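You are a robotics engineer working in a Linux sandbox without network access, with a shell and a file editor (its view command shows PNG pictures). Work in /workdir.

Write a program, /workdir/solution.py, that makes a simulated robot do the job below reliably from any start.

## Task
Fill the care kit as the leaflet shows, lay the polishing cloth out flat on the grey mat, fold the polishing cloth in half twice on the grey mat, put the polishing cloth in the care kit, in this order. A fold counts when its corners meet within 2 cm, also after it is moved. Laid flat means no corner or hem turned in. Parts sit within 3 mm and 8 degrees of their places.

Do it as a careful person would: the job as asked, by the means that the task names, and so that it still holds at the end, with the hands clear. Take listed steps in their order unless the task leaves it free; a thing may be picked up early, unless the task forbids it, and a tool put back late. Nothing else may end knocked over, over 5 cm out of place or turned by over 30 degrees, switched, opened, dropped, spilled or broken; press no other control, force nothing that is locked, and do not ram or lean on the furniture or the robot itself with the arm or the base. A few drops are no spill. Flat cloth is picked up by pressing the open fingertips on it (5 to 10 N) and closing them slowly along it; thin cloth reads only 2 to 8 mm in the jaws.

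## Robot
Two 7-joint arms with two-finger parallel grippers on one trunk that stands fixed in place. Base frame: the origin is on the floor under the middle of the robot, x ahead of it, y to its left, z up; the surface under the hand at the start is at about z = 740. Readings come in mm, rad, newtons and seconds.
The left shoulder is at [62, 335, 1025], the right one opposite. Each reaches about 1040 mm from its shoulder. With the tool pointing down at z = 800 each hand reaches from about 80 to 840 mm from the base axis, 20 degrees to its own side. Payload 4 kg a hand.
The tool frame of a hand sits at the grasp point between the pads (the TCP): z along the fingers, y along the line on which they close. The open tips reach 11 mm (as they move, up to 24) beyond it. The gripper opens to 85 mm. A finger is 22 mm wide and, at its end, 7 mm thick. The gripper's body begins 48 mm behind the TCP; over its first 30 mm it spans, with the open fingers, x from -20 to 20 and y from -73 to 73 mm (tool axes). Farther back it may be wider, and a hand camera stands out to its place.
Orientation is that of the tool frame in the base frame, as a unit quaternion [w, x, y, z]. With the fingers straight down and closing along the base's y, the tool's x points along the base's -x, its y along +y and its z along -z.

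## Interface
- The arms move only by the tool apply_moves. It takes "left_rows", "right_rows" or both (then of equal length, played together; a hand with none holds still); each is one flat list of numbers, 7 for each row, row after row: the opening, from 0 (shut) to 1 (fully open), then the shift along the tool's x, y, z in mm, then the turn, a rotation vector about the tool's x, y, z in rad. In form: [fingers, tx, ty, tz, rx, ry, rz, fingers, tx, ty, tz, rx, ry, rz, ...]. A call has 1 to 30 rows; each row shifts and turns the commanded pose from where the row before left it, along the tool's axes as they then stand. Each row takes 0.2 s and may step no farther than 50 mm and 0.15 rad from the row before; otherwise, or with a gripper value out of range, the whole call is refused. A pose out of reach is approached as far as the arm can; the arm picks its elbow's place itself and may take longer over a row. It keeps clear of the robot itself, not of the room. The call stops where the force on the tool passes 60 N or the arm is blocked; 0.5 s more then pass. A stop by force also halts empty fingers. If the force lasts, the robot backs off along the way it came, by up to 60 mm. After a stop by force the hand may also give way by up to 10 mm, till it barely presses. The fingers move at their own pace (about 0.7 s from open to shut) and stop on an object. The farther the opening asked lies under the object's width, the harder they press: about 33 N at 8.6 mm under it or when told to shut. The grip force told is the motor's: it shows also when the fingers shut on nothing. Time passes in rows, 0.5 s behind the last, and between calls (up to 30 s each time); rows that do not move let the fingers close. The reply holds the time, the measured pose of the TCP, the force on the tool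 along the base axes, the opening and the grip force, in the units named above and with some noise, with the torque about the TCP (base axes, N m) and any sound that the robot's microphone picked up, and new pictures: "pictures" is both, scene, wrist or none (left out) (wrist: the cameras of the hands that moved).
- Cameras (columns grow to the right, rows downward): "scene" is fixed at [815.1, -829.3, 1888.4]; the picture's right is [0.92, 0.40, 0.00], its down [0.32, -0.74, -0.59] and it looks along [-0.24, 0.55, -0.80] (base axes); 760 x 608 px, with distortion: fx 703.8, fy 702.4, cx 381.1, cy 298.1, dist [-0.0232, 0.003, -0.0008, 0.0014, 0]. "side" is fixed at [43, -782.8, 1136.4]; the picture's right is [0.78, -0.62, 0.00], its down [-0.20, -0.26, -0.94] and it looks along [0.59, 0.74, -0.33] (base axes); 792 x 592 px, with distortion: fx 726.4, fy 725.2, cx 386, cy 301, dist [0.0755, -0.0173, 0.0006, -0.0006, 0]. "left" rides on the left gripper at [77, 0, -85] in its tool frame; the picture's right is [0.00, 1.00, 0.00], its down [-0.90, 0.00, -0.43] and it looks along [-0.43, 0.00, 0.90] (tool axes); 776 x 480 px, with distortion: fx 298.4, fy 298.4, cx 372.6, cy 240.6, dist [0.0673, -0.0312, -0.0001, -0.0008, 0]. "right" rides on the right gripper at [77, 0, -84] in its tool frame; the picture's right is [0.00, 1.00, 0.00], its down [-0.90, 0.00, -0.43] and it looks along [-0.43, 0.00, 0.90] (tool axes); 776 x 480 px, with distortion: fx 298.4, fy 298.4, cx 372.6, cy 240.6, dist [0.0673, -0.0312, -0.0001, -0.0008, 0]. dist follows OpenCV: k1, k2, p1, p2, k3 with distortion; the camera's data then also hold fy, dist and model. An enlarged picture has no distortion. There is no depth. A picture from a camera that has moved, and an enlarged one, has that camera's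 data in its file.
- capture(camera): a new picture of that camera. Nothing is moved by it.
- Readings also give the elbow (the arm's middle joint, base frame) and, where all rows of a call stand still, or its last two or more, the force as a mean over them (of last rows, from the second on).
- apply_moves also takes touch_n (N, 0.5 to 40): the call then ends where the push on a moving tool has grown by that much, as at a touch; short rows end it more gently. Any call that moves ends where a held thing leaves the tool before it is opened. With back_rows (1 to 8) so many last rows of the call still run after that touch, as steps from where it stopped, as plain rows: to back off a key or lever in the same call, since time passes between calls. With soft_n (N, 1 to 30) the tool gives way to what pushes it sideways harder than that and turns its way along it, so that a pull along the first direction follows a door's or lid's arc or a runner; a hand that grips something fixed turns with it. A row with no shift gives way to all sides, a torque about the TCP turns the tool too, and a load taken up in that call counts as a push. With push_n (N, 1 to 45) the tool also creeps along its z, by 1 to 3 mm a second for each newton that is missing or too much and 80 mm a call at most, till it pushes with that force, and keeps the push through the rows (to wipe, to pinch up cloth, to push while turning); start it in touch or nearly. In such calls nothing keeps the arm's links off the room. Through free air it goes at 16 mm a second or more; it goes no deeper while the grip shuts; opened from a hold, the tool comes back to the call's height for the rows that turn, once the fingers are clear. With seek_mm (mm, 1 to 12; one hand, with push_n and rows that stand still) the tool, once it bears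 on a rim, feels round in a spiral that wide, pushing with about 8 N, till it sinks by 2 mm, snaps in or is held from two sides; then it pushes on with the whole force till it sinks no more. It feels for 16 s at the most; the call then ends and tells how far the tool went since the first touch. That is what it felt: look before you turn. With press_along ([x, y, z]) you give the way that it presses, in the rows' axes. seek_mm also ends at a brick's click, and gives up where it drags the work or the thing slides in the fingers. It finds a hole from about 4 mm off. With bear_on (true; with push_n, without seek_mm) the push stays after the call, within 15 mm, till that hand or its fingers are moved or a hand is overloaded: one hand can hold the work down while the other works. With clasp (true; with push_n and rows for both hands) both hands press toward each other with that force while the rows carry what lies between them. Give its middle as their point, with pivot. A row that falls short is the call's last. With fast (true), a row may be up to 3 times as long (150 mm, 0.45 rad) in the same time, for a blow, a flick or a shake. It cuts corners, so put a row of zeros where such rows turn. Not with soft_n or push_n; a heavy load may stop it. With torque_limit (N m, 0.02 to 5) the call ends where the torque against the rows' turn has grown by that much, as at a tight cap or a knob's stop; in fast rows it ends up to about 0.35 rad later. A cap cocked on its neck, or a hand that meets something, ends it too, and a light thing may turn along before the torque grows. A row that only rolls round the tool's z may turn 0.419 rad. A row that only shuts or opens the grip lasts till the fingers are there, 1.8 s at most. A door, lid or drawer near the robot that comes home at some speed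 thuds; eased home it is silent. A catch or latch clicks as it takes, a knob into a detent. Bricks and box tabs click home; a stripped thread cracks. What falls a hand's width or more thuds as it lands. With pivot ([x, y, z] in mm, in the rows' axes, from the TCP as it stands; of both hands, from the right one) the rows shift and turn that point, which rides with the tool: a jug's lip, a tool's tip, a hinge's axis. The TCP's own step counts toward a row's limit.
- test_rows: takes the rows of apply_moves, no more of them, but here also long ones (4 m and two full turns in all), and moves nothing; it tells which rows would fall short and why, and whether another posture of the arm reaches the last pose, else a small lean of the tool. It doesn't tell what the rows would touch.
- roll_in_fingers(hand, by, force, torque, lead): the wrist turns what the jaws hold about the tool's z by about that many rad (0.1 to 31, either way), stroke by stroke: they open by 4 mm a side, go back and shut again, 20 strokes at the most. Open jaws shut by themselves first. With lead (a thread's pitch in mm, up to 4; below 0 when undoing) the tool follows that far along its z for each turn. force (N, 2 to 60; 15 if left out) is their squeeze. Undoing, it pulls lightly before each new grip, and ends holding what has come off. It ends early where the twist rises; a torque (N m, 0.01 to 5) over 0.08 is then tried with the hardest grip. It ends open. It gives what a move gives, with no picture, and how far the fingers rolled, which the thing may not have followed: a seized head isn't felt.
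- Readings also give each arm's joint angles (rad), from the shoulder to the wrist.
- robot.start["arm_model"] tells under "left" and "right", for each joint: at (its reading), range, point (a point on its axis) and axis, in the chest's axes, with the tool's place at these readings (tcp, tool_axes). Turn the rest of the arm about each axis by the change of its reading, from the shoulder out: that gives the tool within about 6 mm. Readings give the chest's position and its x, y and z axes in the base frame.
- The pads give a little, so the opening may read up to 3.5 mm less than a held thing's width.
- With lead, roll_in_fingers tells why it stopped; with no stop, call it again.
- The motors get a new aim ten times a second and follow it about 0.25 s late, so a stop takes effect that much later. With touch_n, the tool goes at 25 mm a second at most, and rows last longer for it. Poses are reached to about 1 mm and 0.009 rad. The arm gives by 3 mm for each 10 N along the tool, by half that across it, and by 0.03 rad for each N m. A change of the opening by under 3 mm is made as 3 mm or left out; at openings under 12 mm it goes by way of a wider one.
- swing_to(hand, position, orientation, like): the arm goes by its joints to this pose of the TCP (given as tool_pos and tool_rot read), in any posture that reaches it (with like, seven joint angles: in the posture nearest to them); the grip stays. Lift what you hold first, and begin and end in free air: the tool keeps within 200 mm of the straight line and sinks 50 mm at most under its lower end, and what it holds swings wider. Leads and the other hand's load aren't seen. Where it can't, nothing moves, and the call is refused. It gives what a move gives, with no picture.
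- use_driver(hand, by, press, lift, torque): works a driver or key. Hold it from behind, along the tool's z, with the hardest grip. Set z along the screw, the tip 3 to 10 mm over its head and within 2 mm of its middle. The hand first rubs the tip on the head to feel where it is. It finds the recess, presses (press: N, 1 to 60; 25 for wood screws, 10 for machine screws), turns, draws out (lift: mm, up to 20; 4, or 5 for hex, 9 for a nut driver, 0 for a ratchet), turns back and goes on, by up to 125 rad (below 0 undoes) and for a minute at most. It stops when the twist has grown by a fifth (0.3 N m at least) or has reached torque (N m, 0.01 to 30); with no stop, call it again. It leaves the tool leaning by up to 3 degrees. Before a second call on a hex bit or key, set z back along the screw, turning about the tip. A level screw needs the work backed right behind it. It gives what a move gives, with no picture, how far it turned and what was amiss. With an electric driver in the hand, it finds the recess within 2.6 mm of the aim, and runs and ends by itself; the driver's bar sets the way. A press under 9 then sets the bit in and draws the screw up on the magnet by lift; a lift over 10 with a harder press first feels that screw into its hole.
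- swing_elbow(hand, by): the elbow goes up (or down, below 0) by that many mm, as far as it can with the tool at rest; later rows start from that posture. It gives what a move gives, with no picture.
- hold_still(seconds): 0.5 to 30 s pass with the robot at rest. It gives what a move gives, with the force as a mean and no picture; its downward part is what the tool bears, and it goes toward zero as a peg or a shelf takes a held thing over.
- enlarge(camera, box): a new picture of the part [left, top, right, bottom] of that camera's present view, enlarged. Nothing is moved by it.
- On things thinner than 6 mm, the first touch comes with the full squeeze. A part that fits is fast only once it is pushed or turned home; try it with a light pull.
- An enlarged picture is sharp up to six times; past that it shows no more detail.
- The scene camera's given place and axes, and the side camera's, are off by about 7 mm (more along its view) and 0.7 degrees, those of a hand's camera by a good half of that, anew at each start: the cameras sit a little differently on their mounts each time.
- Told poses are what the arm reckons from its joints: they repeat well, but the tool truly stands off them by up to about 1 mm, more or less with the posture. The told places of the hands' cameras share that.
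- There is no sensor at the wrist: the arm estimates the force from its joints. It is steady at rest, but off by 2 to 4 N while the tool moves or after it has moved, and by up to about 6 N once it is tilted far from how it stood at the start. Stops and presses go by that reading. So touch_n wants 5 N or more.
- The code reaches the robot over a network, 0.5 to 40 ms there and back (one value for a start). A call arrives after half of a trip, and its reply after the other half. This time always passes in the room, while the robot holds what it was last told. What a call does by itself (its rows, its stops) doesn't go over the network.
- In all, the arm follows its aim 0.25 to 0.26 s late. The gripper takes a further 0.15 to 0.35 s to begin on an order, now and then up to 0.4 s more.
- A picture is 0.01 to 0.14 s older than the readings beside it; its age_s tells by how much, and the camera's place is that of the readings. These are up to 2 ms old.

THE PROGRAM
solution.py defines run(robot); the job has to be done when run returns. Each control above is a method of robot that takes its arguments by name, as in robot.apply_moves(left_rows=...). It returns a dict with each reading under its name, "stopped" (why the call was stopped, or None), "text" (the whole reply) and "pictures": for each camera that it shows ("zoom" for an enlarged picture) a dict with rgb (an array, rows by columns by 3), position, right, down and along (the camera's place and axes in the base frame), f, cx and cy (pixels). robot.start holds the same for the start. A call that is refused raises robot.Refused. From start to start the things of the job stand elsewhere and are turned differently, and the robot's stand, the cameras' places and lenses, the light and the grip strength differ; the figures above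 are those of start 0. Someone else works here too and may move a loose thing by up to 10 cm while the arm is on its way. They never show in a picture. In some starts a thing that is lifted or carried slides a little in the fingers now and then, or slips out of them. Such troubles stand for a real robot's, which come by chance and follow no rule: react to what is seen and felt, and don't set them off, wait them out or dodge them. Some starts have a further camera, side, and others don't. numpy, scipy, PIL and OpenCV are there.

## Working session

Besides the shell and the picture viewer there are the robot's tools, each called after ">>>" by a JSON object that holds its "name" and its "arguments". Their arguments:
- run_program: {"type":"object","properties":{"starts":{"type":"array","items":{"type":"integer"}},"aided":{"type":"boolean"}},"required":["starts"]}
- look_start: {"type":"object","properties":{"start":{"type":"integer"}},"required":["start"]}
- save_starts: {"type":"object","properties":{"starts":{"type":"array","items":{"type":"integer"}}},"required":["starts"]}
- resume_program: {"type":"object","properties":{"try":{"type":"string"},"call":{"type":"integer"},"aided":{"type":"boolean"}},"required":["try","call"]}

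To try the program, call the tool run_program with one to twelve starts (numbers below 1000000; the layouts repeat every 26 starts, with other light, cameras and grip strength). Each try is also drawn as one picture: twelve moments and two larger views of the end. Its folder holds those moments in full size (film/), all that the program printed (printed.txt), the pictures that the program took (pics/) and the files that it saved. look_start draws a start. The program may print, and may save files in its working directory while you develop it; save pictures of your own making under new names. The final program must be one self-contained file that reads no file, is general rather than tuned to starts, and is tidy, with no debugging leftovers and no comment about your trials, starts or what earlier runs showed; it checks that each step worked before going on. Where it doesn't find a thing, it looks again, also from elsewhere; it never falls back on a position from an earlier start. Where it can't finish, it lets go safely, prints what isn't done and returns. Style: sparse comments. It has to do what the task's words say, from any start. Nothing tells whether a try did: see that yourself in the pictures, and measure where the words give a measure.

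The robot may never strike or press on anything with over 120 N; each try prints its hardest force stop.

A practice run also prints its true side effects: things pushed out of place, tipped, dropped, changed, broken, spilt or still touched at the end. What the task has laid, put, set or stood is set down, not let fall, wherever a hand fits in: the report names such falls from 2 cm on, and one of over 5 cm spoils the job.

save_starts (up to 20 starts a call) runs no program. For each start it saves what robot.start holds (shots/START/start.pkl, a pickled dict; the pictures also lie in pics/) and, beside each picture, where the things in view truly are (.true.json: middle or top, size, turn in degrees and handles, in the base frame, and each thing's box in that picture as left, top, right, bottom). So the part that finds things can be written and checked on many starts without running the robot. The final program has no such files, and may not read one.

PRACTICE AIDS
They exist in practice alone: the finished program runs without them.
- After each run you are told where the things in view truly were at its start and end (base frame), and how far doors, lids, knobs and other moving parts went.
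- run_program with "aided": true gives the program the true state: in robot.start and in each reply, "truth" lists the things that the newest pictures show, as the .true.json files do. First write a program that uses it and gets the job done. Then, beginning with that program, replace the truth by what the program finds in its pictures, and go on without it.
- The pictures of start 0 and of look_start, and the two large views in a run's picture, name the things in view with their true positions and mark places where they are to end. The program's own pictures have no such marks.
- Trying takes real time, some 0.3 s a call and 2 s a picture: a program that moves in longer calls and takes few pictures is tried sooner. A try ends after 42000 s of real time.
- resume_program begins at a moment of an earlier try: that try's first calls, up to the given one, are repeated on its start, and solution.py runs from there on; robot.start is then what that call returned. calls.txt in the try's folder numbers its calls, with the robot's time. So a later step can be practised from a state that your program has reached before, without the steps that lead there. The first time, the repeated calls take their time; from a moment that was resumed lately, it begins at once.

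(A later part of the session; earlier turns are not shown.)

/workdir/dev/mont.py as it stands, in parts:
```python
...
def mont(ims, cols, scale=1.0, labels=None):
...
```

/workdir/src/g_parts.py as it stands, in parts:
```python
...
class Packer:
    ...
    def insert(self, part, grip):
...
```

```bash
cd /workdir; for s in 442 443 445 446 449 454 456 460 467; do echo == $s; sed -n '/put_away/,$p' runs/063_start$s/log.txt | grep -v "reached\|stroke\|seated" | cut -c1-190; done
```

```text
== 442
[74] t=208.5 put_away
  [75] see A=0.415 L=[343, 54, 297, 145] tips=[72, 119, 83, 87, 99] T [[506, -50], [457, -130], [724, -157], [728, 84]] open=0.44 top=772 max=345
[75] t=213.4 flatten
  [77] see A=0.478 L=[344, 53, 289, 165] tips=[69, 118, 84, 89, 99] T [[506, -52], [464, -124], [734, -178], [726, 104]] open=0.52 top=770 max=347
    slant 0 {'left': 61.557962196124265, 'right': 86.13685692387189} l=84.8/0 r=84.8/0 [[506, -52, 741], [464, -124, 749], [734, -178, 741], [726, 104, 742]]
[77] t=221.5 spread
   pinch 38 l=2.3/14 r=2.0/12
    hung l=2.0/12 r=2.0/13 [[315, 70, 819], [306, -196, 814], [353, -151, 1040], [352, 54, 1043]]
    half -1.0 3.5 l=2.3/13 r=2.0/12 [[305, 68, 819], [304, -195, 813], [353, -155, 1040], [351, 59, 1046]]
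  [85] see A=0.918 L=[275, 291, 292, 293] tips=[84, 95, 91, 98] T [[474, 92], [459, -204], [755, -204], [751, 92]] open=0.95 top=752 max=416
[85] t=244.5 tug
  [87] see A=0.954 L=[297, 296, 297, 291] tips=[86, 91, 90, 90] T [[449, 97], [453, -204], [753, -200], [749, 93]] open=1.0 top=747 max=425
[87] t=251.6 fold_once
   pinch 42 l=2.3/6 r=2.0/35
  [94] see A=0.485 L=[300, 147, 303, 145] tips=[88, 94, 94, 91] T [[466, -119], [468, -116], [753, -15], [749, -17]] open=0.51 top=753 max=305
[94] t=288.4 fold_twice
   pinch 58 l=7.9/17 r=5.0/6
    bare 0.00 l=7.9/18 r=5.0/5 [[506, -105, 742], [505, -103, 744], [748, -21, 744], [747, -20, 741]]
    tail [655. -57.   3.] l=7.9/17 r=2.6/35 [[523, -85, 854], [523, -83, 857], [679, -56, 744], [677, -54, 741]]
    ironed l=85.1/0 r=85.5/0 [[693, -40, 742], [682, -44, 741], [680, -57, 743], [677, -55, 740]]
  [105] see A=0.252 L=[132, 149, 136, 154] tips=[110, 118, 115, 114] T [[687, -45], [681, -46], [680, -57], [677, -56]] open=0.27 top=761 max=15
[105] t=328.8 stow
   pinch 56 l=5.6/8 r=4.3/8
    hang l=4.3/3 r=3.6/5 [[645, -57, 787], [645, -53, 786], [640, -66, 781], [623, -44, 757]]
  [116] see A=0.261 L=[147, 146, 136, 157] tips=[110, 100, 117, 98, 105] T [[626, -448], [627, -445], [630, -457], [644, -434]] open=0.27 top=765 max=27
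END 120 T [[626, -448], [627, -445], [630, -457], [644, -434]] open=0.27 top=765 max=27
== 443
[80] t=219.8 put_away
  [81] see A=0.421 L=[347, 58, 302, 142] tips=[121, 83, 87, 98, 82] T [[600, 24], [531, -37], [783, -134], [853, 94]] open=0.44 top=772 max=348
[81] t=224.2 flatten
  [83] see A=0.483 L=[347, 58, 289, 168] tips=[77, 119, 88, 84, 99] T [[600, 21], [542, -30], [786, -157], [857, 116]] open=0.51 top=768 max=347
    slant 0 {'left': 60.5774260359311, 'right': 85.95356805461634} l=85.1/0 r=85.1/0 [[600, 21, 741], [542, -30, 746], [786, -157, 741], [857, 116, 742]]
[83] t=231.7 spread
   pinch 38 l=2.0/17 r=2.0/43
    hung l=2.0/17 r=2.0/43 [[397, 120, 815], [410, -131, 811], [453, -106, 1042], [441, 99, 1043]]
    half 4.0 5.6 l=2.0/17 r=2.0/43 [[390, 117, 815], [392, -141, 813], [453, -113, 1042], [441, 106, 1044]]
  [93] see A=0.925 L=[282, 291, 293, 294] tips=[83, 94, 89, 94] T [[566, 139], [558, -157], [853, -155], [850, 139]] open=0.96 top=749 max=416
[93] t=256.9 tug
  [95] see A=0.951 L=[297, 297, 297, 291] tips=[86, 93, 88, 88] T [[550, 142], [554, -159], [853, -152], [850, 139]] open=0.99 top=746 max=422
[95] t=263.1 fold_once
   pinch 42 l=2.3/9 r=2.0/43
  [102] see A=0.490 L=[302, 146, 303, 143] tips=[94, 96, 95, 89] T [[566, -108], [570, -107], [851, 0], [848, -5]] open=0.51 top=752 max=305
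[102] t=311.0 fold_twice
   pinch 58 l=4.0/6 r=2.6/42
    bare 0.00 l=4.0/6 r=2.6/42 [[608, -92, 747], [608, -92, 744], [848, -5, 744], [848, -5, 741]]
    tail [656. -73.  -2.] l=3.6/6 r=2.3/43 [[523, -86, 860], [523, -86, 856], [679, -71, 744], [679, -71, 741]]
    ironed l=85.1/0 r=85.1/0 [[698, -77, 753], [677, -72, 741], [684, -78, 741], [683, -73, 740]]
  [112] see A=0.242 L=[144, 151, 131, 143] tips=[105, 114, 104, 116] T [[689, -75], [674, -75], [683, -78], [683, -74]] open=0.25 top=767 max=15
[112] t=343.4 stow
   pinch 56 l=2.6/36 r=6.9/17
    hang l=2.6/43 r=6.9/16 [[648, -77, 789], [641, -75, 794], [634, -79, 783], [628, -75, 777]]
  [123] see A=0.261 L=[149, 149, 128, 157] tips=[121, 102, 109, 95, 104] T [[719, -408], [714, -404], [722, -412], [740, -390]] open=0.27 top=767 max=30
END 127 T [[719, -408], [714, -404], [722, -412], [740, -390]] open=0.27 top=767 max=30
== 445
[89] t=242.6 put_away
  [90] see A=0.426 L=[345, 58, 299, 145] tips=[118, 84, 85, 99, 84] T [[582, 40], [531, -36], [797, -73], [809, 169]] open=0.44 top=771 max=345
[90] t=247.9 flatten
  [92] see A=0.487 L=[343, 60, 288, 170] tips=[116, 90, 89, 97, 71] T [[582, 38], [538, -28], [806, -93], [806, 189]] open=0.51 top=768 max=345
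    slant 0 {'left': 60.84081824835316, 'right': 86.17862581794726} l=85.2/0 r=84.7/0 [[582, 38, 741], [538, -28, 747], [806, -93, 741], [806, 189, 742]]
[92] t=256.9 spread
   pinch 38 l=1.9/38 r=1.9/12
    hung l=1.9/36 r=1.9/12 [[396, 120, 816], [382, -146, 813], [446, -96, 1040], [446, 100, 1050]]
    half 1.5 4.7 l=1.9/37 r=2.4/12 [[394, 118, 816], [403, -150, 809], [445, -100, 1041], [446, 106, 1049]]
  [101] see A=0.936 L=[280, 293, 297, 294] tips=[85, 94, 91, 98] T [[566, 140], [556, -157], [854, -150], [845, 144]] open=0.97 top=750 max=417
[101] t=281.2 tug
  [103] see A=0.961 L=[298, 297, 299, 294] tips=[85, 94, 91, 87] T [[548, 143], [553, -158], [854, -150], [846, 143]] open=0.99 top=747 max=424
[103] t=288.0 fold_once
   pinch 42 l=2.4/6 r=1.9/37
  [110] see A=0.493 L=[302, 148, 304, 145] tips=[87, 89, 93, 93] T [[566, -109], [568, -107], [851, -3], [848, -7]] open=0.51 top=752 max=304
[110] t=335.6 fold_twice
   pinch 58 l=1.9/37 r=4.8/9
    bare 0.00 l=1.9/37 r=4.8/8 [[608, -96, 742], [607, -94, 744], [849, -7, 745], [848, -7, 741]]
    tail [652. -75.  -2.] l=1.9/37 r=3.6/4 [[524, -87, 854], [524, -84, 856], [674, -73, 744], [674, -72, 741]]
    ironed l=85.2/1 r=85.2/1 [[689, -74, 743], [681, -71, 741], [678, -78, 741], [675, -73, 740]]
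  [120] see A=0.255 L=[149, 150, 147, 140] tips=[102, 104, 125, 109] T [[682, -77], [680, -72], [678, -79], [675, -74]] open=0.26 top=759 max=8
[120] t=367.5 stow
   pinch 56 l=4.3/5 r=7.9/19
    hang l=2.9/37 r=6.7/15 [[633, -74, 780], [619, -64, 771], [601, -74, 772], [597, -54, 758]]
  [131] see A=0.259 L=[145, 149, 132, 158] tips=[124, 115, 97, 109] T [[729, -400], [733, -392], [729, -403], [745, -380]] open=0.27 top=769 max=28
END 135 T [[729, -400], [733, -392], [729, -403], [745, -380]] open=0.27 top=769 max=28
== 446
[71] t=191.3 put_away
  [72] see A=0.421 L=[348, 56, 302, 140] tips=[66, 119, 82, 86, 96] T [[488, 96], [424, 30], [683, -49], [736, 184]] open=0.45 top=771 max=348
[72] t=195.7 flatten
  [74] see A=0.493 L=[346, 57, 289, 172] tips=[76, 115, 89, 88, 96] T [[488, 94], [435, 39], [688, -71], [740, 205]] open=0.52 top=768 max=347
    slant 0 {'left': 64.09319091275539, 'right': 86.43867260641446} l=85.3/0 r=85.3/0 [[488, 94, 741], [435, 39, 745], [688, -71, 741], [740, 205, 742]]
[74] t=203.1 spread
   pinch 38 l=1.9/13 r=1.9/15
    hung l=1.9/13 r=1.9/15 [[305, 162, 810], [285, -91, 812], [359, -49, 1042], [353, 134, 1040]]
    half 1.5 3.1 l=1.9/13 r=1.9/16 [[314, 171, 809], [294, -98, 811], [358, -57, 1042], [353, 141, 1040]]
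  [83] see A=0.938 L=[286, 291, 291, 295] tips=[87, 95, 86, 92] T [[466, 187], [459, -108], [752, -111], [754, 185]] open=0.96 top=750 max=416
[83] t=226.5 tug
  [85] see A=0.962 L=[298, 296, 298, 295] tips=[88, 96, 90, 91] T [[454, 191], [452, -109], [752, -111], [753, 185]] open=0.99 top=747 max=424
[85] t=232.6 fold_once
   pinch 42 l=1.9/41 r=2.4/6
  [91] see A=0.493 L=[300, 145, 302, 146] tips=[93, 97, 97, 94] T [[465, -105], [468, -106], [752, -4], [748, -6]] open=0.51 top=752 max=304
[91] t=271.7 fold_twice
   pinch 58 l=7.3/24 r=4.1/5
    bare 0.00 l=7.3/25 r=4.1/5 [[506, -89, 749], [506, -92, 744], [749, -9, 743], [748, -6, 741]]
    tail [655. -60.   4.] l=7.3/24 r=2.7/41 [[524, -82, 862], [523, -85, 856], [677, -58, 743], [676, -55, 741]]
    ironed l=85.3/1 r=85.6/0 [[687, -56, 753], [686, -55, 743], [682, -61, 741], [679, -57, 740]]
  [102] see A=0.250 L=[147, 151, 138, 141] tips=[113, 123, 97, 107] T [[691, -57], [685, -56], [681, -62], [679, -58]] open=0.26 top=764 max=12
[102] t=312.8 stow
   pinch 56 l=3.5/11 r=5.9/17
    hang l=3.2/10 r=3.2/41 [[661, -58, 787], [653, -60, 793], [646, -60, 787], [639, -46, 782]]
  [113] see A=0.239 L=[139, 147, 134, 153] tips=[111, 101, 95, 105] T [[622, -356], [615, -357], [619, -357], [620, -341]] open=0.25 top=768 max=17
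END 117 T [[622, -356], [615, -357], [619, -357], [620, -341]] open=0.25 top=768 max=17
== 449
[62] t=172.7 put_away
  [63] see A=0.421 L=[341, 57, 298, 141] tips=[115, 81, 84, 97, 92] T [[426, -30], [374, -103], [635, -151], [660, 88]] open=0.44 top=772 max=344
[63] t=178.2 flatten
  [65] see A=0.486 L=[344, 58, 289, 167] tips=[116, 87, 85, 98, 89] T [[426, -32], [381, -96], [642, -171], [660, 109]] open=0.51 top=770 max=346
    slant 0 {'left': 62.39704556472027, 'right': 86.54646256499106} l=85.2/0 r=84.8/0 [[426, -32, 741], [381, -96, 744], [642, -171, 741], [660, 109, 743]]
[65] t=185.2 spread
   pinch 38 l=2.3/4 r=2.0/23
    hung l=2.3/4 r=2.0/23 [[285, 71, 806], [252, -189, 809], [307, -150, 1041], [309, 31, 1042]]
    half 4.0 4.2 l=2.3/5 r=2.0/22 [[261, 71, 806], [241, -200, 811], [308, -158, 1042], [309, 40, 1042]]
  [75] see A=0.937 L=[284, 290, 293, 294] tips=[84, 98, 91, 96] T [[417, 87], [408, -208], [704, -205], [703, 91]] open=0.97 top=748 max=420
[75] t=209.3 tug
  [77] see A=0.956 L=[297, 295, 296, 293] tips=[89, 98, 91, 89] T [[403, 90], [405, -210], [704, -205], [702, 90]] open=0.99 top=747 max=422
[77] t=215.8 fold_once
   pinch 42 l=2.3/8 r=2.3/5
  [83] see A=0.489 L=[300, 148, 299, 145] tips=[93, 100, 93, 93] T [[404, -100], [403, -98], [699, -41], [697, -44]] open=0.51 top=751 max=301
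[83] t=239.8 fold_twice
   pinch 58 l=3.2/4 r=6.4/7
    bare 0.00 l=3.2/5 r=6.4/7 [[445, -94, 743], [444, -91, 742], [696, -44, 743], [697, -44, 741]]
    tail [602. -77.  -2.] l=2.9/4 r=2.9/23 [[475, -87, 852], [474, -83, 855], [624, -77, 743], [624, -76, 741]]
    ironed l=85.2/0 r=85.2/0 [[634, -70, 743], [626, -69, 741], [624, -81, 743], [624, -78, 740]]
  [94] see A=0.254 L=[150, 151, 137, 141] tips=[112, 121, 99, 120, 109] T [[629, -73], [625, -71], [623, -82], [624, -79]] open=0.27 top=759 max=11
[94] t=284.4 stow
   pinch 56 l=8.5/15 r=8.1/10
    hang l=8.5/15 r=7.5/9 [[567, -72, 780], [567, -67, 778], [558, -73, 775], [554, -73, 771]]
  [105] see A=0.248 L=[148, 150, 136, 142] tips=[119, 111, 95, 101] T [[578, -447], [583, -438], [583, -448], [587, -443]] open=0.25 top=768 max=10
END 109 T [[578, -447], [583, -438], [583, -448], [587, -443]] open=0.25 top=768 max=10
== 454
[81] t=240.4 put_away
  [82] see A=0.424 L=[152, 343, 56, 295] tips=[76, 118, 81, 88, 96] T [[553, -10], [530, -98], [792, -41], [720, 190]] open=0.44 top=771 max=345
[82] t=245.1 flatten
  [84] see A=0.484 L=[166, 341, 59, 289] tips=[76, 117, 86, 84, 95] T [[554, -12], [534, -88], [808, -56], [709, 208]] open=0.52 top=768 max=344
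    slant 0 {'left': 61.802835696396265, 'right': 86.15210682427482} l=85.2/0 r=85.2/0 [[554, -12, 741], [534, -88, 744], [808, -56, 741], [709, 208, 742]]
[84] t=253.5 spread
   pinch 38 l=4.4/9 r=2.4/5
    hung l=2.0/22 r=2.4/5 [[385, 118, 811], [357, -146, 810], [401, -104, 1041], [393, 90, 1038]]
    half 1.5 4.0 l=2.0/22 r=3.2/6 [[362, 124, 813], [355, -143, 806], [402, -106, 1040], [393, 95, 1039]]
  [93] see A=0.936 L=[285, 291, 297, 295] tips=[86, 93, 84, 94] T [[515, 141], [504, -155], [802, -156], [800, 138]] open=0.97 top=747 max=416
[93] t=276.1 tug
  [95] see A=0.955 L=[298, 297, 298, 295] tips=[87, 95, 86, 86] T [[501, 145], [502, -156], [802, -156], [799, 138]] open=0.99 top=747 max=426
[95] t=282.3 fold_once
   pinch 42 l=2.8/3 r=2.4/2
  [102] see A=0.493 L=[302, 148, 303, 144] tips=[89, 96, 92, 92] T [[518, -109], [519, -105], [803, -1], [798, -4]] open=0.51 top=752 max=305
[102] t=313.6 fold_twice
   pinch 58 l=6.0/6 r=4.4/4
    bare 0.00 l=6.0/6 r=4.4/4 [[560, -96, 741], [558, -93, 742], [802, -2, 745], [798, -3, 741]]
    tail [658. -62.   4.] l=2.0/22 r=4.4/3 [[524, -87, 854], [523, -83, 855], [680, -60, 744], [675, -60, 741]]
    ironed l=85.2/0 r=85.2/1 [[697, -63, 743], [688, -62, 742], [688, -67, 741], [681, -64, 740]]
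  [113] see A=0.252 L=[137, 152, 149, 146] tips=[106, 110, 104, 113] T [[695, -63], [687, -63], [687, -68], [681, -65]] open=0.27 top=760 max=14
[113] t=355.0 stow
   pinch 56 l=3.6/22 r=6.0/6
    hang l=3.2/22 r=4.0/22 [[636, -66, 783], [634, -61, 781], [622, -67, 777], [617, -64, 780]]
  [124] see A=0.246 L=[146, 149, 139, 149] tips=[103, 95, 108, 99] T [[675, -402], [677, -397], [678, -406], [673, -404]] open=0.25 top=766 max=9
END 128 T [[675, -402], [677, -397], [678, -406], [673, -404]] open=0.25 top=766 max=9
== 456
[107] t=292.4 put_away
  [108] see A=0.418 L=[338, 58, 291, 150] tips=[90, 116, 83, 85, 97] T [[471, 107], [433, 33], [697, 27], [673, 272]] open=0.44 top=770 max=339
[108] t=296.2 flatten
  [110] see A=0.479 L=[340, 59, 286, 165] tips=[85, 115, 91, 90, 97] T [[471, 106], [435, 36], [708, 8], [665, 290]] open=0.51 top=769 max=343
    slant 0 {'left': 56.9266937657874, 'right': 84.32058753906696} l=84.8/0 r=85.3/0 [[471, 106, 741], [435, 36, 746], [708, 8, 742], [665, 290, 742]]
[110] t=303.5 spread
   pinch 38 l=2.4/5 r=2.4/5
    hung l=2.4/5 r=2.4/4 [[276, 216, 812], [275, -40, 803], [297, 3, 1039], [294, 200, 1048]]
    half 1.5 4.1 l=3.2/7 r=2.7/6 [[248, 218, 811], [260, -44, 803], [298, -5, 1040], [293, 208, 1048]]
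  [119] see A=0.924 L=[280, 293, 291, 293] tips=[84, 101, 88, 95] T [[416, 243], [407, -54], [701, -54], [698, 239]] open=0.96 top=750 max=413
[119] t=325.8 tug
  [121] see A=0.951 L=[298, 297, 297, 289] tips=[87, 102, 86, 92] T [[399, 246], [400, -55], [700, -51], [699, 239]] open=0.99 top=747 max=423
[121] t=332.4 tug
  [123] see A=0.956 L=[297, 296, 298, 295] tips=[85, 98, 88, 91] T [[401, 246], [401, -55], [700, -56], [700, 240]] open=1.0 top=746 max=425
[123] t=339.2 fold_once
   pinch 42 l=1.9/7 r=2.4/6
  [129] see A=0.491 L=[300, 148, 302, 146] tips=[88, 97, 90, 94] T [[404, -75], [406, -73], [702, -14], [699, -16]] open=0.51 top=750 max=304
[129] t=363.1 fold_twice
   pinch 58 l=3.5/28 r=4.9/4
    bare 0.00 l=3.5/28 r=4.9/4 [[446, -68, 742], [445, -65, 744], [694, -19, 745], [695, -16, 741]]
    tail [606. -49.   6.] l=3.5/28 r=3.2/28 [[474, -86, 854], [473, -83, 856], [627, -46, 745], [628, -43, 741]]
    ironed l=85.3/0 r=85.3/0 [[630, -46, 741], [619, -47, 742], [629, -50, 741], [628, -45, 740]]
  [139] see A=0.260 L=[153, 154, 144, 142] tips=[105, 102, 101, 100] T [[625, -49], [618, -48], [629, -52], [628, -46]] open=0.27 top=760 max=12
[139] t=396.5 stow
   pinch 56 l=3.5/28 r=4.9/8
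    hang l=3.5/27 r=4.3/7 [[578, -58, 791], [577, -53, 790], [568, -63, 776], [561, -52, 771]]
  [150] see A=0.254 L=[146, 150, 135, 148] tips=[118, 110, 95, 110] T [[568, -304], [567, -300], [577, -310], [579, -299]] open=0.26 top=769 max=14
END 154 T [[568, -304], [567, -300], [577, -310], [579, -299]] open=0.26 top=769 max=14
== 460
[100] t=276.3 put_away
  [101] see A=0.420 L=[346, 54, 300, 140] tips=[75, 118, 84, 87, 98] T [[504, 99], [440, 34], [698, -48], [751, 188]] open=0.44 top=771 max=347
[101] t=280.6 flatten
  [103] see A=0.483 L=[344, 56, 290, 169] tips=[116, 87, 88, 96, 71] T [[504, 97], [449, 42], [701, -69], [754, 206]] open=0.51 top=768 max=346
    slant 0 {'left': 61.91731049956799, 'right': 85.92620974686528} l=85.3/0 r=85.3/0 [[504, 97, 741], [449, 42, 746], [701, -69, 741], [754, 206, 742]]
[103] t=288.1 spread
   pinch 38 l=2.3/5 r=2.1/44
    hung l=2.3/5 r=2.1/44 [[315, 160, 808], [328, -109, 815], [356, -55, 1043], [350, 132, 1037]]
    half 1.5 4.5 l=2.3/4 r=2.1/43 [[314, 170, 808], [301, -104, 813], [356, -62, 1043], [351, 139, 1037]]
  [112] see A=0.935 L=[287, 291, 292, 294] tips=[87, 97, 87, 95] T [[461, 182], [457, -114], [752, -114], [749, 182]] open=0.97 top=748 max=416
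[112] t=310.5 tug
  [114] see A=0.957 L=[297, 297, 298, 294] tips=[86, 95, 87, 85] T [[450, 187], [451, -115], [752, -113], [749, 183]] open=1.0 top=746 max=426
[114] t=316.8 fold_once
   pinch 42 l=1.7/44 r=2.1/44
  [120] see A=0.489 L=[302, 143, 302, 146] tips=[92, 92, 97, 91] T [[466, -107], [469, -107], [752, -2], [748, -4]] open=0.52 top=751 max=305
[120] t=336.0 fold_twice
   pinch 58 l=2.3/44 r=4.4/6
    bare 0.00 l=2.3/44 r=4.4/6 [[508, -94, 741], [507, -93, 743], [745, -7, 743], [744, -4, 741]]
    tail [656. -53.   6.] l=2.3/44 r=2.7/44 [[524, -87, 853], [524, -85, 855], [679, -50, 743], [678, -47, 741]]
    ironed l=85.3/0 r=85.7/1 [[685, -46, 741], [674, -46, 741], [683, -55, 741], [681, -50, 740]]
  [131] see A=0.259 L=[153, 150, 143, 143] tips=[105, 98, 98, 112] T [[678, -50], [673, -48], [682, -56], [681, -50]] open=0.27 top=759 max=12
[131] t=379.6 stow
   pinch 56 l=5.2/6 r=5.2/6
    hang l=3.1/44 r=5.2/5 [[632, -56, 788], [632, -51, 788], [623, -61, 774], [615, -50, 772]]
  [142] see A=0.255 L=[148, 151, 138, 150] tips=[117, 98, 94, 100] T [[617, -354], [618, -349], [628, -360], [629, -348]] open=0.26 top=768 max=15
END 146 T [[617, -354], [618, -349], [628, -360], [629, -348]] open=0.26 top=768 max=15
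== 467
[78] t=209.2 put_away
  [79] see A=0.409 L=[344, 55, 283, 168] tips=[73, 118, 82, 88, 85, 94] T [[578, 103], [522, 31], [785, -26], [817, 213]] open=0.44 top=771 max=347
[79] t=213.6 flatten
  [81] see A=0.478 L=[345, 56, 280, 181] tips=[72, 116, 85, 108, 107, 88, 96] T [[578, 100], [530, 39], [792, -47], [817, 233]] open=0.52 top=768 max=346
    slant 0 {'left': 63.41572837691584, 'right': 86.62594737464325} l=85.1/0 r=84.8/0 [[578, 100, 741], [530, 39, 747], [792, -47, 741], [817, 233, 742]]
[81] t=221.7 spread
   pinch 38 l=2.5/4 r=2.5/7
    hung l=2.5/4 r=2.5/8 [[313, 131, 828], [341, -75, 813], [401, -52, 1038], [401, 148, 1054]]
    half 6.5 4.6 l=3.6/7 r=2.5/8 [[317, 144, 828], [350, -90, 813], [400, -61, 1038], [401, 160, 1054]]
  [92] see A=0.924 L=[271, 294, 297, 292] tips=[88, 93, 94, 96] T [[531, 207], [505, -89], [803, -103], [805, 190]] open=0.95 top=752 max=412
[92] t=248.6 tug
  [94] see A=0.955 L=[298, 298, 297, 288] tips=[85, 92, 95, 84] T [[508, 212], [502, -90], [801, -99], [806, 191]] open=0.98 top=747 max=427
[94] t=255.1 tug
  [96] see A=0.959 L=[296, 297, 298, 296] tips=[86, 94, 92, 85] T [[509, 211], [502, -90], [801, -103], [807, 194]] open=1.0 top=747 max=429
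[96] t=262.2 fold_once
   pinch 42 l=2.0/12 r=2.0/7
  [102] see A=0.491 L=[301, 146, 305, 147] tips=[88, 94, 89, 89] T [[515, -107], [519, -104], [803, -2], [797, 0]] open=0.52 top=752 max=307
[102] t=287.1 fold_twice
   pinch 58 l=3.9/5 r=4.8/7
    bare 0.00 l=3.9/5 r=4.8/6 [[557, -93, 741], [555, -90, 743], [800, -6, 745], [796, -1, 741]]
    tail [659. -69.   2.] l=3.9/4 r=4.5/5 [[524, -88, 853], [523, -84, 855], [682, -70, 744], [679, -64, 741]]
    ironed l=85.7/1 r=85.7/0 [[697, -69, 743], [681, -67, 741], [687, -77, 742], [684, -68, 740]]
  [113] see A=0.245 L=[146, 148, 143, 136] tips=[108, 120, 112, 111] T [[696, -68], [682, -69], [687, -77], [685, -68]] open=0.26 top=766 max=14
[113] t=327.7 stow
   pinch 56 l=3.1/31 r=5.9/14
    hang l=3.1/31 r=3.9/31 [[647, -74, 789], [640, -75, 796], [627, -83, 789], [623, -74, 791]]
  [124] see A=0.250 L=[146, 151, 134, 149] tips=[107, 111, 98, 107] T [[667, -360], [658, -361], [662, -372], [660, -362]] open=0.26 top=768 max=13
END 128 T [[667, -360], [658, -361], [662, -372], [660, -362]] open=0.26 top=768 max=13
```

```bash
cd /workdir; for s in 458 465; do echo == $s; grep -v "^cal" runs/063_start$s/log.txt | cut -c1-220 | head -90; done
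```

```text
== 458
  survey blue at [708, 412, 740] err=[ 2.9 -0.6  0. ] tilt=0/0 s=0.77
  survey red at [505, 251, 740] err=[ 1.5 -0.4  0.5] tilt=0/0 s=0.81
  survey black at [574, 345, 740] err=[ 1.3 -1.   0. ] tilt=0/0 s=0.72
  survey green at [610, 261, 740] err=[ 2.5 -0.7  0. ] tilt=0/0 s=0.67
  [9] saw blue at [707, 412, 740] err=[ 1.5 -1.   0. ] tilt=0/0 s=0.83
[9] t=42.3 shift blue l az=7 lean=20 room=99
   took l=27.6/18 r=85.2/0 (array([705., 411., 776.]), 0)
    <13> stopped in row 3 (left hand): the force on the tool changed by as much as was asked; the commanded pose now lies on the row's line, as far along as the tool got
  [18] saw blue at [418, 322, 740] err=[ 0.9 -0.5  0. ] tilt=0/0 s=0.85
[18] t=64.3 insert blue r az=62 lean=25 room=58
   took l=85.2/0 r=28.1/17 (array([418., 321., 776.]), 0)
    inhand [-0.1  0.9 -0. ] depth 15.2
   seated blue True [0.8 0.6 1.8] 0.78 true [0.8 1.6 0. ] 0
  [31] saw red at [504, 250, 740] err=[ 0.1 -1.5  0.5] tilt=0/0 s=0.90
[31] t=95.4 insert red r az=53 lean=25 room=65
   took l=85.2/0 r=43.9/19 (array([504., 250., 755.]), 0)
    <33> stopped in row 6 (right hand): the held thing left the tool; the commanded pose is now the measured one
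   MISHAP Slipped('the right hand lost its hold')
[34] t=105.0 search red
END 43 T [[443, 3], [388, -70], [653, -121], [676, 119]] open=0.44 top=771 max=344
== 465
  survey blue at [527, 210, 740] err=[-0.6 -0.4  0. ] tilt=0/0 s=0.78
  survey red at [602, 198, 740] err=[-0.8 -0.1  0.5] tilt=0/0 s=0.74
  survey black at [549, 288, 740] err=[ 0.1 -0.9  0. ] tilt=0/0 s=0.74
  survey green at [737, 166, 740] err=[-1.5 -0.3  0. ] tilt=0/0 s=0.79
  [9] saw blue at [528, 210, 740] err=[-0.   0.2  0. ] tilt=0/0 s=0.85
[9] t=44.1 insert blue r az=49 lean=25 room=40
   took l=85.3/0 r=27.5/20 (array([528., 210., 776.]), 0)
    inhand [ 0.4 -0.3 -0. ] depth 14.6
   seated blue True [ 0.8 -0.   1.9] 0.76 true [ 0.8 -0.6  0. ] 0
  [20] saw red at [602, 199, 740] err=[-0.5  0.9  0.5] tilt=0/0 s=0.90
[20] t=72.3 insert red r az=45 lean=25 room=50
   took l=85.3/0 r=44.1/20 (array([602., 199., 755.]), 0)
    inhand [ 0.7 -0.1 -0. ] depth 14.9
   seated blue True [ 0.5 -0.4  2.2] 0.78 true [ 0.7 -0.6  0. ] 0
   seated red True [ 1.1  0.3 -0.4] 0.91 true [ 1.7  0.2 -0.5] 0
  [31] saw black at [549, 290, 740] err=[-0.2  1.1  0. ] tilt=0/0 s=0.78
[31] t=100.2 insert black r az=52 lean=25 room=99
   took l=85.3/0 r=27.5/20 (array([549., 290., 757.]), 0)
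    <36> stopped in row 4 (right hand): the force on the tool changed by as much as was asked; the commanded pose now lies on the row's line, as far along as the tool got
    inhand [-1.  -2.1  0. ] depth -8.4
    <38> the right tool went since the first touch: [-0.6, 7.1, -9.5] stopped in row 8 (right hand): it sank and bears again, or is held from two sides; the commanded pose is now the measured one
    <41> stopped in row 2 (right hand): the force on the tool changed by as much as was asked; the commanded pose now lies on the row's line, as far along as the tool got
  [45] saw black seen=False true=(array([ 577., -400.,  762.]), 0)
[45] t=143.6 search black
  [48] saw black at [687, -418, 755] err=[126.3 -19.3  -1.1] tilt=70/0 s=0.53
  [52] saw black at [691, -410, 756] err=[126.1 -22.   -2.7] tilt=77/0 s=0.57
[52] t=176.4 shift black r az=-45 lean=25 room=6
   took l=85.3/0 r=23.2/4 (array([ 580., -400.,  762.]), 0)
   MISHAP Slipped('the right hand lost its hold')
[55] t=193.1 search black
  [58] saw black at [692, -416, 755] err=[127.3 -16.9  -0.6] tilt=67/0 s=0.53
  [61] saw black at [696, -407, 755] err=[126.  -19.6  -1.6] tilt=72/0 s=0.58
[61] t=216.8 shift black r az=-50 lean=25 room=2
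[63] t=226.7 search black
  [66] saw black at [698, -414, 755] err=[129.9 -17.7  -0.8] tilt=68/0 s=0.53
  [69] saw black at [700, -407, 755] err=[128.4 -19.4  -0.9] tilt=69/0 s=0.58
[69] t=255.4 shift black r az=-39 lean=10 room=3
[71] t=264.9 search black
  [74] saw black at [698, -412, 754] err=[128.9 -17.6   0. ] tilt=62/0 s=0.53
  [78] saw black at [699, -407, 755] err=[128.8 -19.2  -2. ] tilt=74/0 s=0.57
[78] t=291.1 shift black r az=-34 lean=10 room=-0
[80] t=302.0 search black
  [83] saw black at [703, -408, 777] err=[127.  -17.1   1.2] tilt=143/0 s=0.54
  [87] saw black at [699, -407, 755] err=[128.7 -19.2  -2.1] tilt=75/0 s=0.57
[87] t=329.2 shift black r az=-36 lean=10 room=1
    <88> stopped in row 14 (right hand): the held thing left the tool; the commanded pose is now the measured one
   took l=85.3/0 r=23.2/4 (array([ 584., -397.,  762.]), 0)
   MISHAP Slipped('the right hand lost its hold')
[91] t=345.1 search black
  [94] saw black at [698, -414, 755] err=[130.2 -16.2  -1.6] tilt=73/0 s=0.52
  [98] saw black at [699, -408, 756] err=[129.7 -18.9  -3. ] tilt=79/0 s=0.57
[98] t=372.0 shift black r az=-26 lean=25 room=2
[100] t=381.6 search black
  [103] saw black at [704, -405, 754] err=[129.4 -14.    0.1] tilt=62/0 s=0.53
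  [107] saw black at [706, -397, 755] err=[128.4 -15.3  -1.4] tilt=71/0 s=0.58
[107] t=408.9 shift black r az=-44 lean=10 room=4
[109] t=419.2 search black
  [112] saw black at [707, -398, 777] err=[125.  -13.4   1.3] tilt=141/0 s=0.53
  [115] saw black at [706, -397, 755] err=[127.5 -15.9  -1.5] tilt=72/0 s=0.57
[115] t=442.5 shift black r az=-48 lean=25 room=4
[117] t=452.7 search black
  [120] saw black at [709, -406, 755] err=[130.  -12.9  -1.9] tilt=74/0 s=0.51
  [123] saw black at [711, -399, 755] err=[129.7 -15.6  -0.7] tilt=68/0 s=0.59
[123] t=478.6 shift black r az=-26 lean=10 room=5
    <124> stopped in row 13 (right hand): the held thing left the tool; the commanded pose is now the measured one
[126] t=489.6 search black
  [129] saw black at [709, -403, 754] err=[129.3 -14.    0.1] tilt=62/0 s=0.53
  [133] saw black at [711, -397, 755] err=[129.1 -15.9  -0.9] tilt=69/0 s=0.58
[133] t=519.7 shift black r az=-35 lean=10 room=4
    <134> stopped in row 14 (right hand): the held thing left the tool; the commanded pose is now the measured one
[136] t=532.0 search black
  [139] saw black at [710, -404, 755] err=[130.8 -13.2  -1.3] tilt=71/0 s=0.52
  [143] saw black at [711, -397, 755] err=[129.4 -15.8  -0.9] tilt=68/0 s=0.57
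[143] t=564.8 shift black r az=-32 lean=10 room=4
   took l=85.3/0 r=23.2/4 (array([ 596., -389.,  762.]), 0)
   MISHAP Slipped('the right hand lost its hold')
END 147 T [[546, -23], [499, -100], [766, -126], [766, 115]] open=0.45 top=772 max=343
```

```bash
cd /workdir; grep -v "^cal" runs/063_start461/log.txt | cut -c1-200; for s in 442 443 445 446 449 454 456 460 467; do echo == $s; sed -n '1,/put_away/p' runs/063_start$s/log.txt | grep "inhand\|MISHAP\|left the\|search\|False\|tool went" | cut -c1-120; done; ls runs/063_start458/pics
```

```text
  survey blue at [479, 479, 740] err=[-0.5 -0.6  0. ] tilt=0/0 s=0.80
  survey red at [702, 408, 740] err=[-0.5 -1.3  0.5] tilt=0/0 s=0.83
  survey black at [497, 305, 740] err=[-0.7 -1.3  0. ] tilt=0/0 s=0.64
  survey green at [677, 486, 740] err=[-1.8 -1.5  0. ] tilt=0/0 s=0.81
  [9] saw blue at [479, 478, 741] err=[-0.1 -1.7  0.8] tilt=0/0 s=0.81
[9] t=39.6 shift blue l az=19 lean=20 room=99
   took l=28.1/29 r=85.0/0 (array([480., 478., 776.]), 0)
    <13> stopped in row 3 (left hand): the force on the tool changed by as much as was asked; the commanded pose now lies on the row's line, as far along as the tool got
  [17] saw blue at [516, 194, 740] err=[ 0.1 -0.   0. ] tilt=0/0 s=0.88
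[17] t=65.1 insert blue r az=49 lean=25 room=67
   took l=84.6/0 r=28.1/29 (array([516., 193., 776.]), 0)
    inhand [ 1.   1.1 -0. ] depth 15.2
   seated blue True [0.5 0.3 2.5] 0.75 true [ 0.7 -0.3  0. ] 0
  [30] saw red at [702, 408, 740] err=[-0.2 -0.8  0.5] tilt=0/0 s=0.89
[30] t=98.0 shift red l az=7 lean=20 room=26
   took l=43.3/29 r=85.0/0 (array([703., 408., 755.]), 0)
    <34> stopped in row 3 (left hand): the force on the tool changed by as much as was asked; the commanded pose now lies on the row's line, as far along as the tool got
  [38] saw red at [515, 194, 740] err=[0.5 0.1 0.5] tilt=0/0 s=0.93
[38] t=121.2 insert red r az=49 lean=25 room=62
   took l=84.6/0 r=43.3/30 (array([516., 194., 755.]), 0)
    inhand [ 0.9  1.1 -0. ] depth 15.4
   seated blue True [1.2 1.  1.3] 0.78 true [ 0.5 -0.2  0. ] 0
   seated red True [ 0.4  0.3 -0.8] 0.91 true [ 0.3 -0.4 -0.5] 0
  [50] saw black at [498, 306, 740] err=[-0.2  0.1  0. ] tilt=0/0 s=0.72
[50] t=154.1 insert black r az=56 lean=25 room=99
   took l=84.6/0 r=27.3/18 (array([498., 306., 757.]), 0)
    <52> stopped in row 18 (right hand): the held thing left the tool; the commanded pose is now the measured one
   MISHAP Slipped('the right hand lost its hold')
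[53] t=165.8 search black
  [56] saw black at [664, -82, 757] err=[ 0.3 -0.4  1.4] tilt=91/98 s=0.64
  [59] saw black at [662, -82, 760] err=[-1.8 -0.2  2.7] tilt=96/98 s=0.67
[59] t=191.6 shift black l az=-35 lean=25 room=-1
    <60> stopped in row 12 (left hand): the held thing left the tool; the commanded pose is now the measured one
   took l=31.6/30 r=85.0/0 (array([679., -93., 755.]), 98)
    <64> stopped in row 3 (left hand): the force on the tool changed by as much as was asked; the commanded pose now lies on the row's line, as far along as the tool got
  [68] saw black at [533, 421, 776] err=[-10.6   4.2   3.9] tilt=173/98 s=0.57
  [72] saw black at [524, 419, 763] err=[-2.9  5.6  4.5] tilt=103/98 s=0.61
  [75] saw black at [536, 423, 740] err=[-6.8  3.8  2. ] tilt=0/98 s=0.50
[75] t=233.7 shift black l az=10 lean=20 room=99
    <76> stopped in row 18 (left hand): the held thing left the tool; the commanded pose is now the measured one
[78] t=247.0 search black
  [81] saw black at [751, -259, 776] err=[ 208.9 -686.6    8.3] tilt=140/98 s=0.58
  [84] saw black at [746, -260, 755] err=[ 211.9 -686.1    5.5] tilt=72/98 s=0.63
[84] t=273.9 shift black r az=-30 lean=25 room=4
    <85> stopped in row 13 (right hand): the held thing left the tool; the commanded pose is now the measured one
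[87] t=285.5 search black
  [90] saw black at [752, -259, 776] err=[ 209.6 -686.3    8.3] tilt=140/98 s=0.58
  [93] saw black at [745, -265, 755] err=[ 212.5 -685.6    6.1] tilt=69/98 s=0.61
[93] t=312.8 shift black r az=-11 lean=10 room=5
    <94> stopped in row 12 (right hand): the held thing left the tool; the commanded pose is now the measured one
[96] t=325.7 search black
  [99] saw black at [544, 431, 756] err=[ 0.2 -3.2  1. ] tilt=90/98 s=0.70
  [102] saw black at [542, 423, 740] err=[-5.6  4.6  2. ] tilt=0/98 s=0.51
[102] t=346.7 shift black l az=10 lean=20 room=99
   took l=33.9/30 r=84.6/0 (array([547., 425., 755.]), 92)
    <106> stopped in row 3 (left hand): the force on the tool changed by as much as was asked; the commanded pose now lies on the row's line, as far along as the tool got
  [110] saw black at [527, 349, 765] err=[-0.4  6.7  5.3] tilt=105/98 s=0.57
  [113] saw black at [526, 350, 760] err=[-1.5  4.7  3.1] tilt=97/98 s=0.57
[113] t=379.7 shift black l az=-9 lean=25 room=99
   took l=35.5/27 r=84.6/0 (array([546., 348., 755.]), 97)
    <117> stopped in row 3 (left hand): the force on the tool changed by as much as was asked; the commanded pose now lies on the row's line, as far along as the tool got
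  [121] saw black at [533, 415, 755] err=[7.4 3.9 5.8] tilt=70/98 s=0.57
[121] t=401.3 shift black l az=21 lean=25 room=99
   took l=31.2/30 r=84.6/0 (array([540., 418., 755.]), 98)
    <125> stopped in row 3 (left hand): the force on the tool changed by as much as was asked; the commanded pose now lies on the row's line, as far along as the tool got
  [129] saw black at [539, 412, 756] err=[-2.7  0.6  1.1] tilt=90/98 s=0.65
[129] t=428.4 shift black l az=-73 lean=55 room=99
   took l=29.2/30 r=84.6/0 (array([535., 427., 755.]), 98)
    <133> stopped in row 3 (left hand): the force on the tool changed by as much as was asked; the commanded pose now lies on the row's line, as far along as the tool got
  [138] saw black at [539, 346, 740] err=[-0.4  0.9  0. ] tilt=0/0 s=0.76
[138] t=456.5 insert black r az=55 lean=25 room=99
   took l=85.0/0 r=26.9/18 (array([539., 346., 757.]), 0)
    inhand [0.3 0.3 0. ] depth 15.2
   seated blue True [0.8 0.8 1.6] 0.76 true [0.8 0.7 0. ] 0
   seated red True [ 0.4  0.5 -0.4] 0.9 true [ 0.5  0.5 -0.5] 0
   seated black True [ 0.2 -0.1  1.6] 0.31 true [0.2 0.2 0. ] 0
  [150] saw green at [679, 487, 740] err=[ 0.1 -1.4  0. ] tilt=0/0 s=0.88
[150] t=485.0 shift green l az=14 lean=20 room=99
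   took l=17.6/31 r=85.0/0 (array([680., 486., 769.]), 1)
    <154> stopped in row 3 (left hand): the force on the tool changed by as much as was asked; the commanded pose now lies on the row's line, as far along as the tool got
  [158] saw green at [540, 345, 740] err=[-0.1  0.9  0. ] tilt=0/0 s=0.84
[158] t=504.2 insert green r az=55 lean=25 room=99
   took l=85.0/0 r=17.9/31 (array([541., 343., 769.]), 1)
    inhand [ 0.1  1.1 -0. ] depth 15.3
   seated blue True [ 0.4 -0.6  1.9] 0.76 true [ 0.9 -0.8  0. ] 0
   seated red True [-0.  -1.   0.6] 0.88 true [ 0.6 -1.  -0.5] 0
   seated black True [ 0.8 -0.6  1.1] 0.3 true [ 0.3 -1.3  0. ] 0
   seated green True [ 0.1 -0.2  1.3] 0.85 true [ 0.1 -0.5  0. ] 0
[167] t=525.9 put_away
  [168] see A=0.420 L=[342, 56, 295, 147] tips=[75, 116, 81, 88, 99] T [[565, 168], [521, 91], [788, 74], [782, 315]] open=0.44 top=770 max=344
[168] t=530.9 flatten
[168] t=530.9 stroke
  [170] see A=0.483 L=[343, 55, 287, 171] tips=[77, 115, 88, 89, 100] T [[565, 166], [527, 98], [797, 55], [778, 335]] open=0.52 top=767 max=345
    slant 0 {'left': 64.06364413357088, 'right': 86.15983392683604} l=85.0/0 r=85.0/0 [[565, 166, 741], [527, 98, 744], [797, 55, 741], [778, 335, 742]]
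[170] t=538.6 spread
   pinch 38 l=6.2/26 r=2.0/31
    hung l=6.2/26 r=2.0/31 [[367, 203, 806], [371, -63, 827], [394, -5, 1036], [410, 173, 1036]]
    half 6.5 5.3 l=5.9/24 r=2.0/30 [[366, 206, 803], [337, -59, 826], [394, -15, 1036], [410, 180, 1038]]
  [181] see A=0.932 L=[291, 290, 285, 294] tips=[86, 85, 91, 98] T [[514, 233], [515, -60], [801, -57], [806, 239]] open=0.97 top=756 max=417
[181] t=563.6 tug
[181] t=563.6 stroke
  [183] see A=0.949 L=[292, 297, 301, 289] tips=[90, 86, 91, 91] T [[508, 239], [503, -62], [803, -58], [801, 233]] open=0.98 top=748 max=419
[183] t=569.8 tug
[183] t=569.8 stroke
  [185] see A=0.958 L=[297, 295, 299, 296] tips=[90, 88, 90, 91] T [[508, 238], [505, -60], [803, -61], [806, 235]] open=0.99 top=748 max=421
   reached 1 True
END 185 T [[508, 238], [505, -60], [803, -61], [806, 235]] open=0.99 top=748 max=421
== 442
  survey green seen=False true=(array([605., 358., 769.]), 0)
    inhand [ 0.6  0.3 -0. ] depth 13.6
    inhand [ 0.5  0.  -0. ] depth 14.0
    inhand [-0.  -1.1  0. ] depth 0.6
    <47> the right tool went since the first touch: [-1.5, -0.5, -12.1] stopped in row 8 (right hand): it sank and bears
[51] t=150.5 search green
    inhand [-0. -1. -0.] depth 13.5
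== 443
    inhand [-0.8  1.3 -0. ] depth 15.9
    inhand [-1.1  0.7 -0. ] depth 15.3
    inhand [-0.1  2.1  0. ] depth 16.3
    inhand [-0.9  1.8 -0. ] depth 15.2
== 445
    inhand [ 0.1  0.9 -0. ] depth 2.3
    inhand [-1.  -0.3 -0. ] depth 15.7
    inhand [0.1 0.4 0. ] depth 16.7
    inhand [ 0.7  0.8 -0. ] depth 17.1
== 446
    inhand [ 0.4  0.8 -0. ] depth 14.9
    inhand [-0.4 -0.3 -0. ] depth 16.2
    inhand [0.6 0.2 0. ] depth 15.7
    inhand [ 0.3 -0.7 -0. ] depth 15.0
== 449
    inhand [ 0.   0.4 -0. ] depth 13.1
    inhand [-0.1 -0.4 -0. ] depth 14.9
    inhand [-0. -1.  0.] depth 13.1
    inhand [-0.8 -0.7 -0. ] depth 16.0
== 454
  survey green seen=False true=(array([784., 376., 769.]), 0)
    inhand [-0.6  0.6 -0. ] depth 14.6
    inhand [-0.5  0.6 -0. ] depth 15.3
    inhand [-0.2  0.2  0. ] depth 15.5
[58] t=173.5 search green
    inhand [-0.4  1.5 -0. ] depth 15.6
== 456
    inhand [-0.6  0.8 -0. ] depth 10.7
    <44> stopped in row 6 (right hand): the held thing left the tool; the commanded pose is now the measured one
   MISHAP Slipped('the right hand lost its hold')
[45] t=124.5 search red
    inhand [-1.4  0.3 -0. ] depth 13.8
[73] t=197.7 search black
    inhand [-0.9  0.   0. ] depth 13.9
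    inhand [-0.6  0.4 -0. ] depth 15.6
== 460
    <12> stopped in row 5 (right hand): the held thing left the tool; the commanded pose is now the measured one
   MISHAP Slipped('the right hand lost its hold')
[13] t=55.9 search blue
    inhand [ 0.1  0.3 -0. ] depth 15.3
    inhand [-0.8 -1.1 -0. ] depth 11.0
    inhand [ 0.3 -0.3  0. ] depth 15.0
    inhand [ 1.   0.5 -0. ] depth 2.8
    <96> the right tool went since the first touch: [-1.4, -0.5, -13.2] stopped in row 8 (right hand): it sank and bears
== 467
    inhand [ 0.4 -0.4 -0. ] depth 14.6
    inhand [ 0.2 -0.6 -0. ] depth 15.7
    inhand [ 0.6 -0.5  0. ] depth 15.4
    inhand [ 0.7 -0.2 -0. ] depth 13.9
000_left.json
000_left.png
000_right.json
000_right.png
000_scene.json
000_scene.png
000_side.json
000_side.png
005_left.json
005_left.png
005_right.json
005_right.png
006_left.json
006_left.png
006_right.json
006_right.png
008_left.json
008_left.png
008_right.json
008_right.png
012_left.json
012_left.png
013_left.json
013_left.png
025_right.json
025_right.png
026_right.json
026_right.png
031_right.json
031_right.png
038_right.json
038_right.png
039_right.json
039_right.png
042_right.json
042_right.png
043_right.json
043_right.png
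048_left.json
048_left.png
048_right.json
048_right.png
050_left.json
050_left.png
050_right.json
050_right.png
051_left.json
051_left.png
051_right.json
051_right.png
052_left.json
052_left.png
052_right.json
052_right.png
054_left.json
054_left.png
054_right.json
054_right.png
055_left.json
055_left.png
055_right.json
055_right.png
056_left.json
056_left.png
056_right.json
056_right.png
058_left.json
058_left.png
058_right.json
058_right.png
059_left.json
059_left.png
059_right.json
059_right.png
```

```bash
cd /workdir; cat dev/pv.py; cat dev/mont.py; ls dev; python - <<'EOF'
import sys,cv2,glob; sys.path.insert(0,'dev'); from mont import mont
fs=[f'runs/063_start458/pics/{n}_left.png' for n in ('048','050','051','052','054','055','056','058')]
cv2.imwrite('view/z.png',mont([cv2.imread(f) for f in fs[:6]],2,1.0,[f[-12:] for f in fs]))
EOF
```

```text
import sys,pickle,glob,json,cv2,os,numpy as np
sys.path.insert(0,'/workdir/dev'); from mont import mont
for f in sorted(glob.glob('/workdir/src/[a-h]_*.py')): exec(open(f).read())
def views_of(run):
    """yields (call, hand, View, truth, reply) for the wrist pictures of a run made with the Spy"""
    txt=open(run+'/log.txt').read(); m=re.search(r"(\{'left.*?\})",txt)
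    M=eval(m[1],{'array':np.array}) if m else {h:np.zeros(6) for h in HANDS}
    pics={}
    for j in glob.glob(run+'/pics/*.json'):
        if j.endswith(('left.json','right.json')):
            d=json.load(open(j)); pics[j]=np.array(d['position'],float)
    used=set()
    for p in sorted(glob.glob(run+'/r*.pkl')):
        r,T=pickle.load(open(p,'rb'))
        for h,pic in r['pictures'].items():
            if h not in HANDS: continue
            c=[j for j in sorted(pics) if j.endswith(h+'.json') and j not in used and np.abs(pics[j]-pic['position']).max()<0.2]
            if not c: continue
            used.add(c[0]); pic=dict(pic,rgb=cv2.imread(c[0][:-4]+'png')[...,::-1])
            w,x,y,z=r[h+'_tool_rot']
            v=View(pic,np.array(M[h],float),(vec(*r[h+'_tool_pos']),Rotation.from_quat([x,y,z,w]).as_matrix(),min(85,r[h+'_grip_width']))); v.file=c[0][:-4]+'png'
            yield int(p[-7:-4]),h,v,T,r
import sys, cv2, numpy as np
def mont(ims, cols, scale=1.0, labels=None):
    out=[]
    h=max(i.shape[0] for i in ims); w=max(i.shape[1] for i in ims)
    for k,i in enumerate(ims):
        c=np.zeros((h,w,3),np.uint8); c[:i.shape[0],:i.shape[1]]=i if i.ndim==3 else i[...,None]
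        c=cv2.resize(c,None,fx=scale,fy=scale,interpolation=cv2.INTER_AREA if scale<1 else cv2.INTER_CUBIC)
        if labels: cv2.putText(c,str(labels[k]),(5,20),0,0.6,(0,0,255),2)
        out.append(c)
    while len(out)%cols: out.append(np.zeros_like(out[0]))
    return np.vstack([np.hstack(out[i:i+cols]) for i in range(0,len(out),cols)])
if __name__=='__main__':
    o=sys.argv[1]; cols=int(sys.argv[2]); sc=float(sys.argv[3]); fs=sys.argv[4:]
    cv2.imwrite(o,mont([cv2.imread(f) for f in fs],cols,sc,[f.replace('pics/','').replace('.png','')[-22:] for f in fs]))
core0.py
crop.py
cz.py
e1.py
e2.py
e3.py
e4.py
e5.py
e6.py
e7.py
fake.py
folds.py
ik.py
last.sh
lg.sh
mk.sh
mkr.sh
mont.py
off.py
p1.py
p2.py
p3.py
p4.py
p5.py
p6.py
pv.py
rel.py
show.sh
spy.py
sq.py
t1.py
t10.py
t11.py
t2.py
t3.py
t4.py
t5.py
t6.py
t7.py
t8.py
t9.py
top.py
truth.py
tv.py
undef.py
v0.py
v1.py
v2.py
w0.py
w1.py
w2.py
w3.py
wc.py
x1.py
x2.py
x3.py
x4.py
x5.py
x6.py
x7.py
x8.py
x9.py
y1.py
y2.py
z1.py
z2.py
z3.py
zz.sh
```

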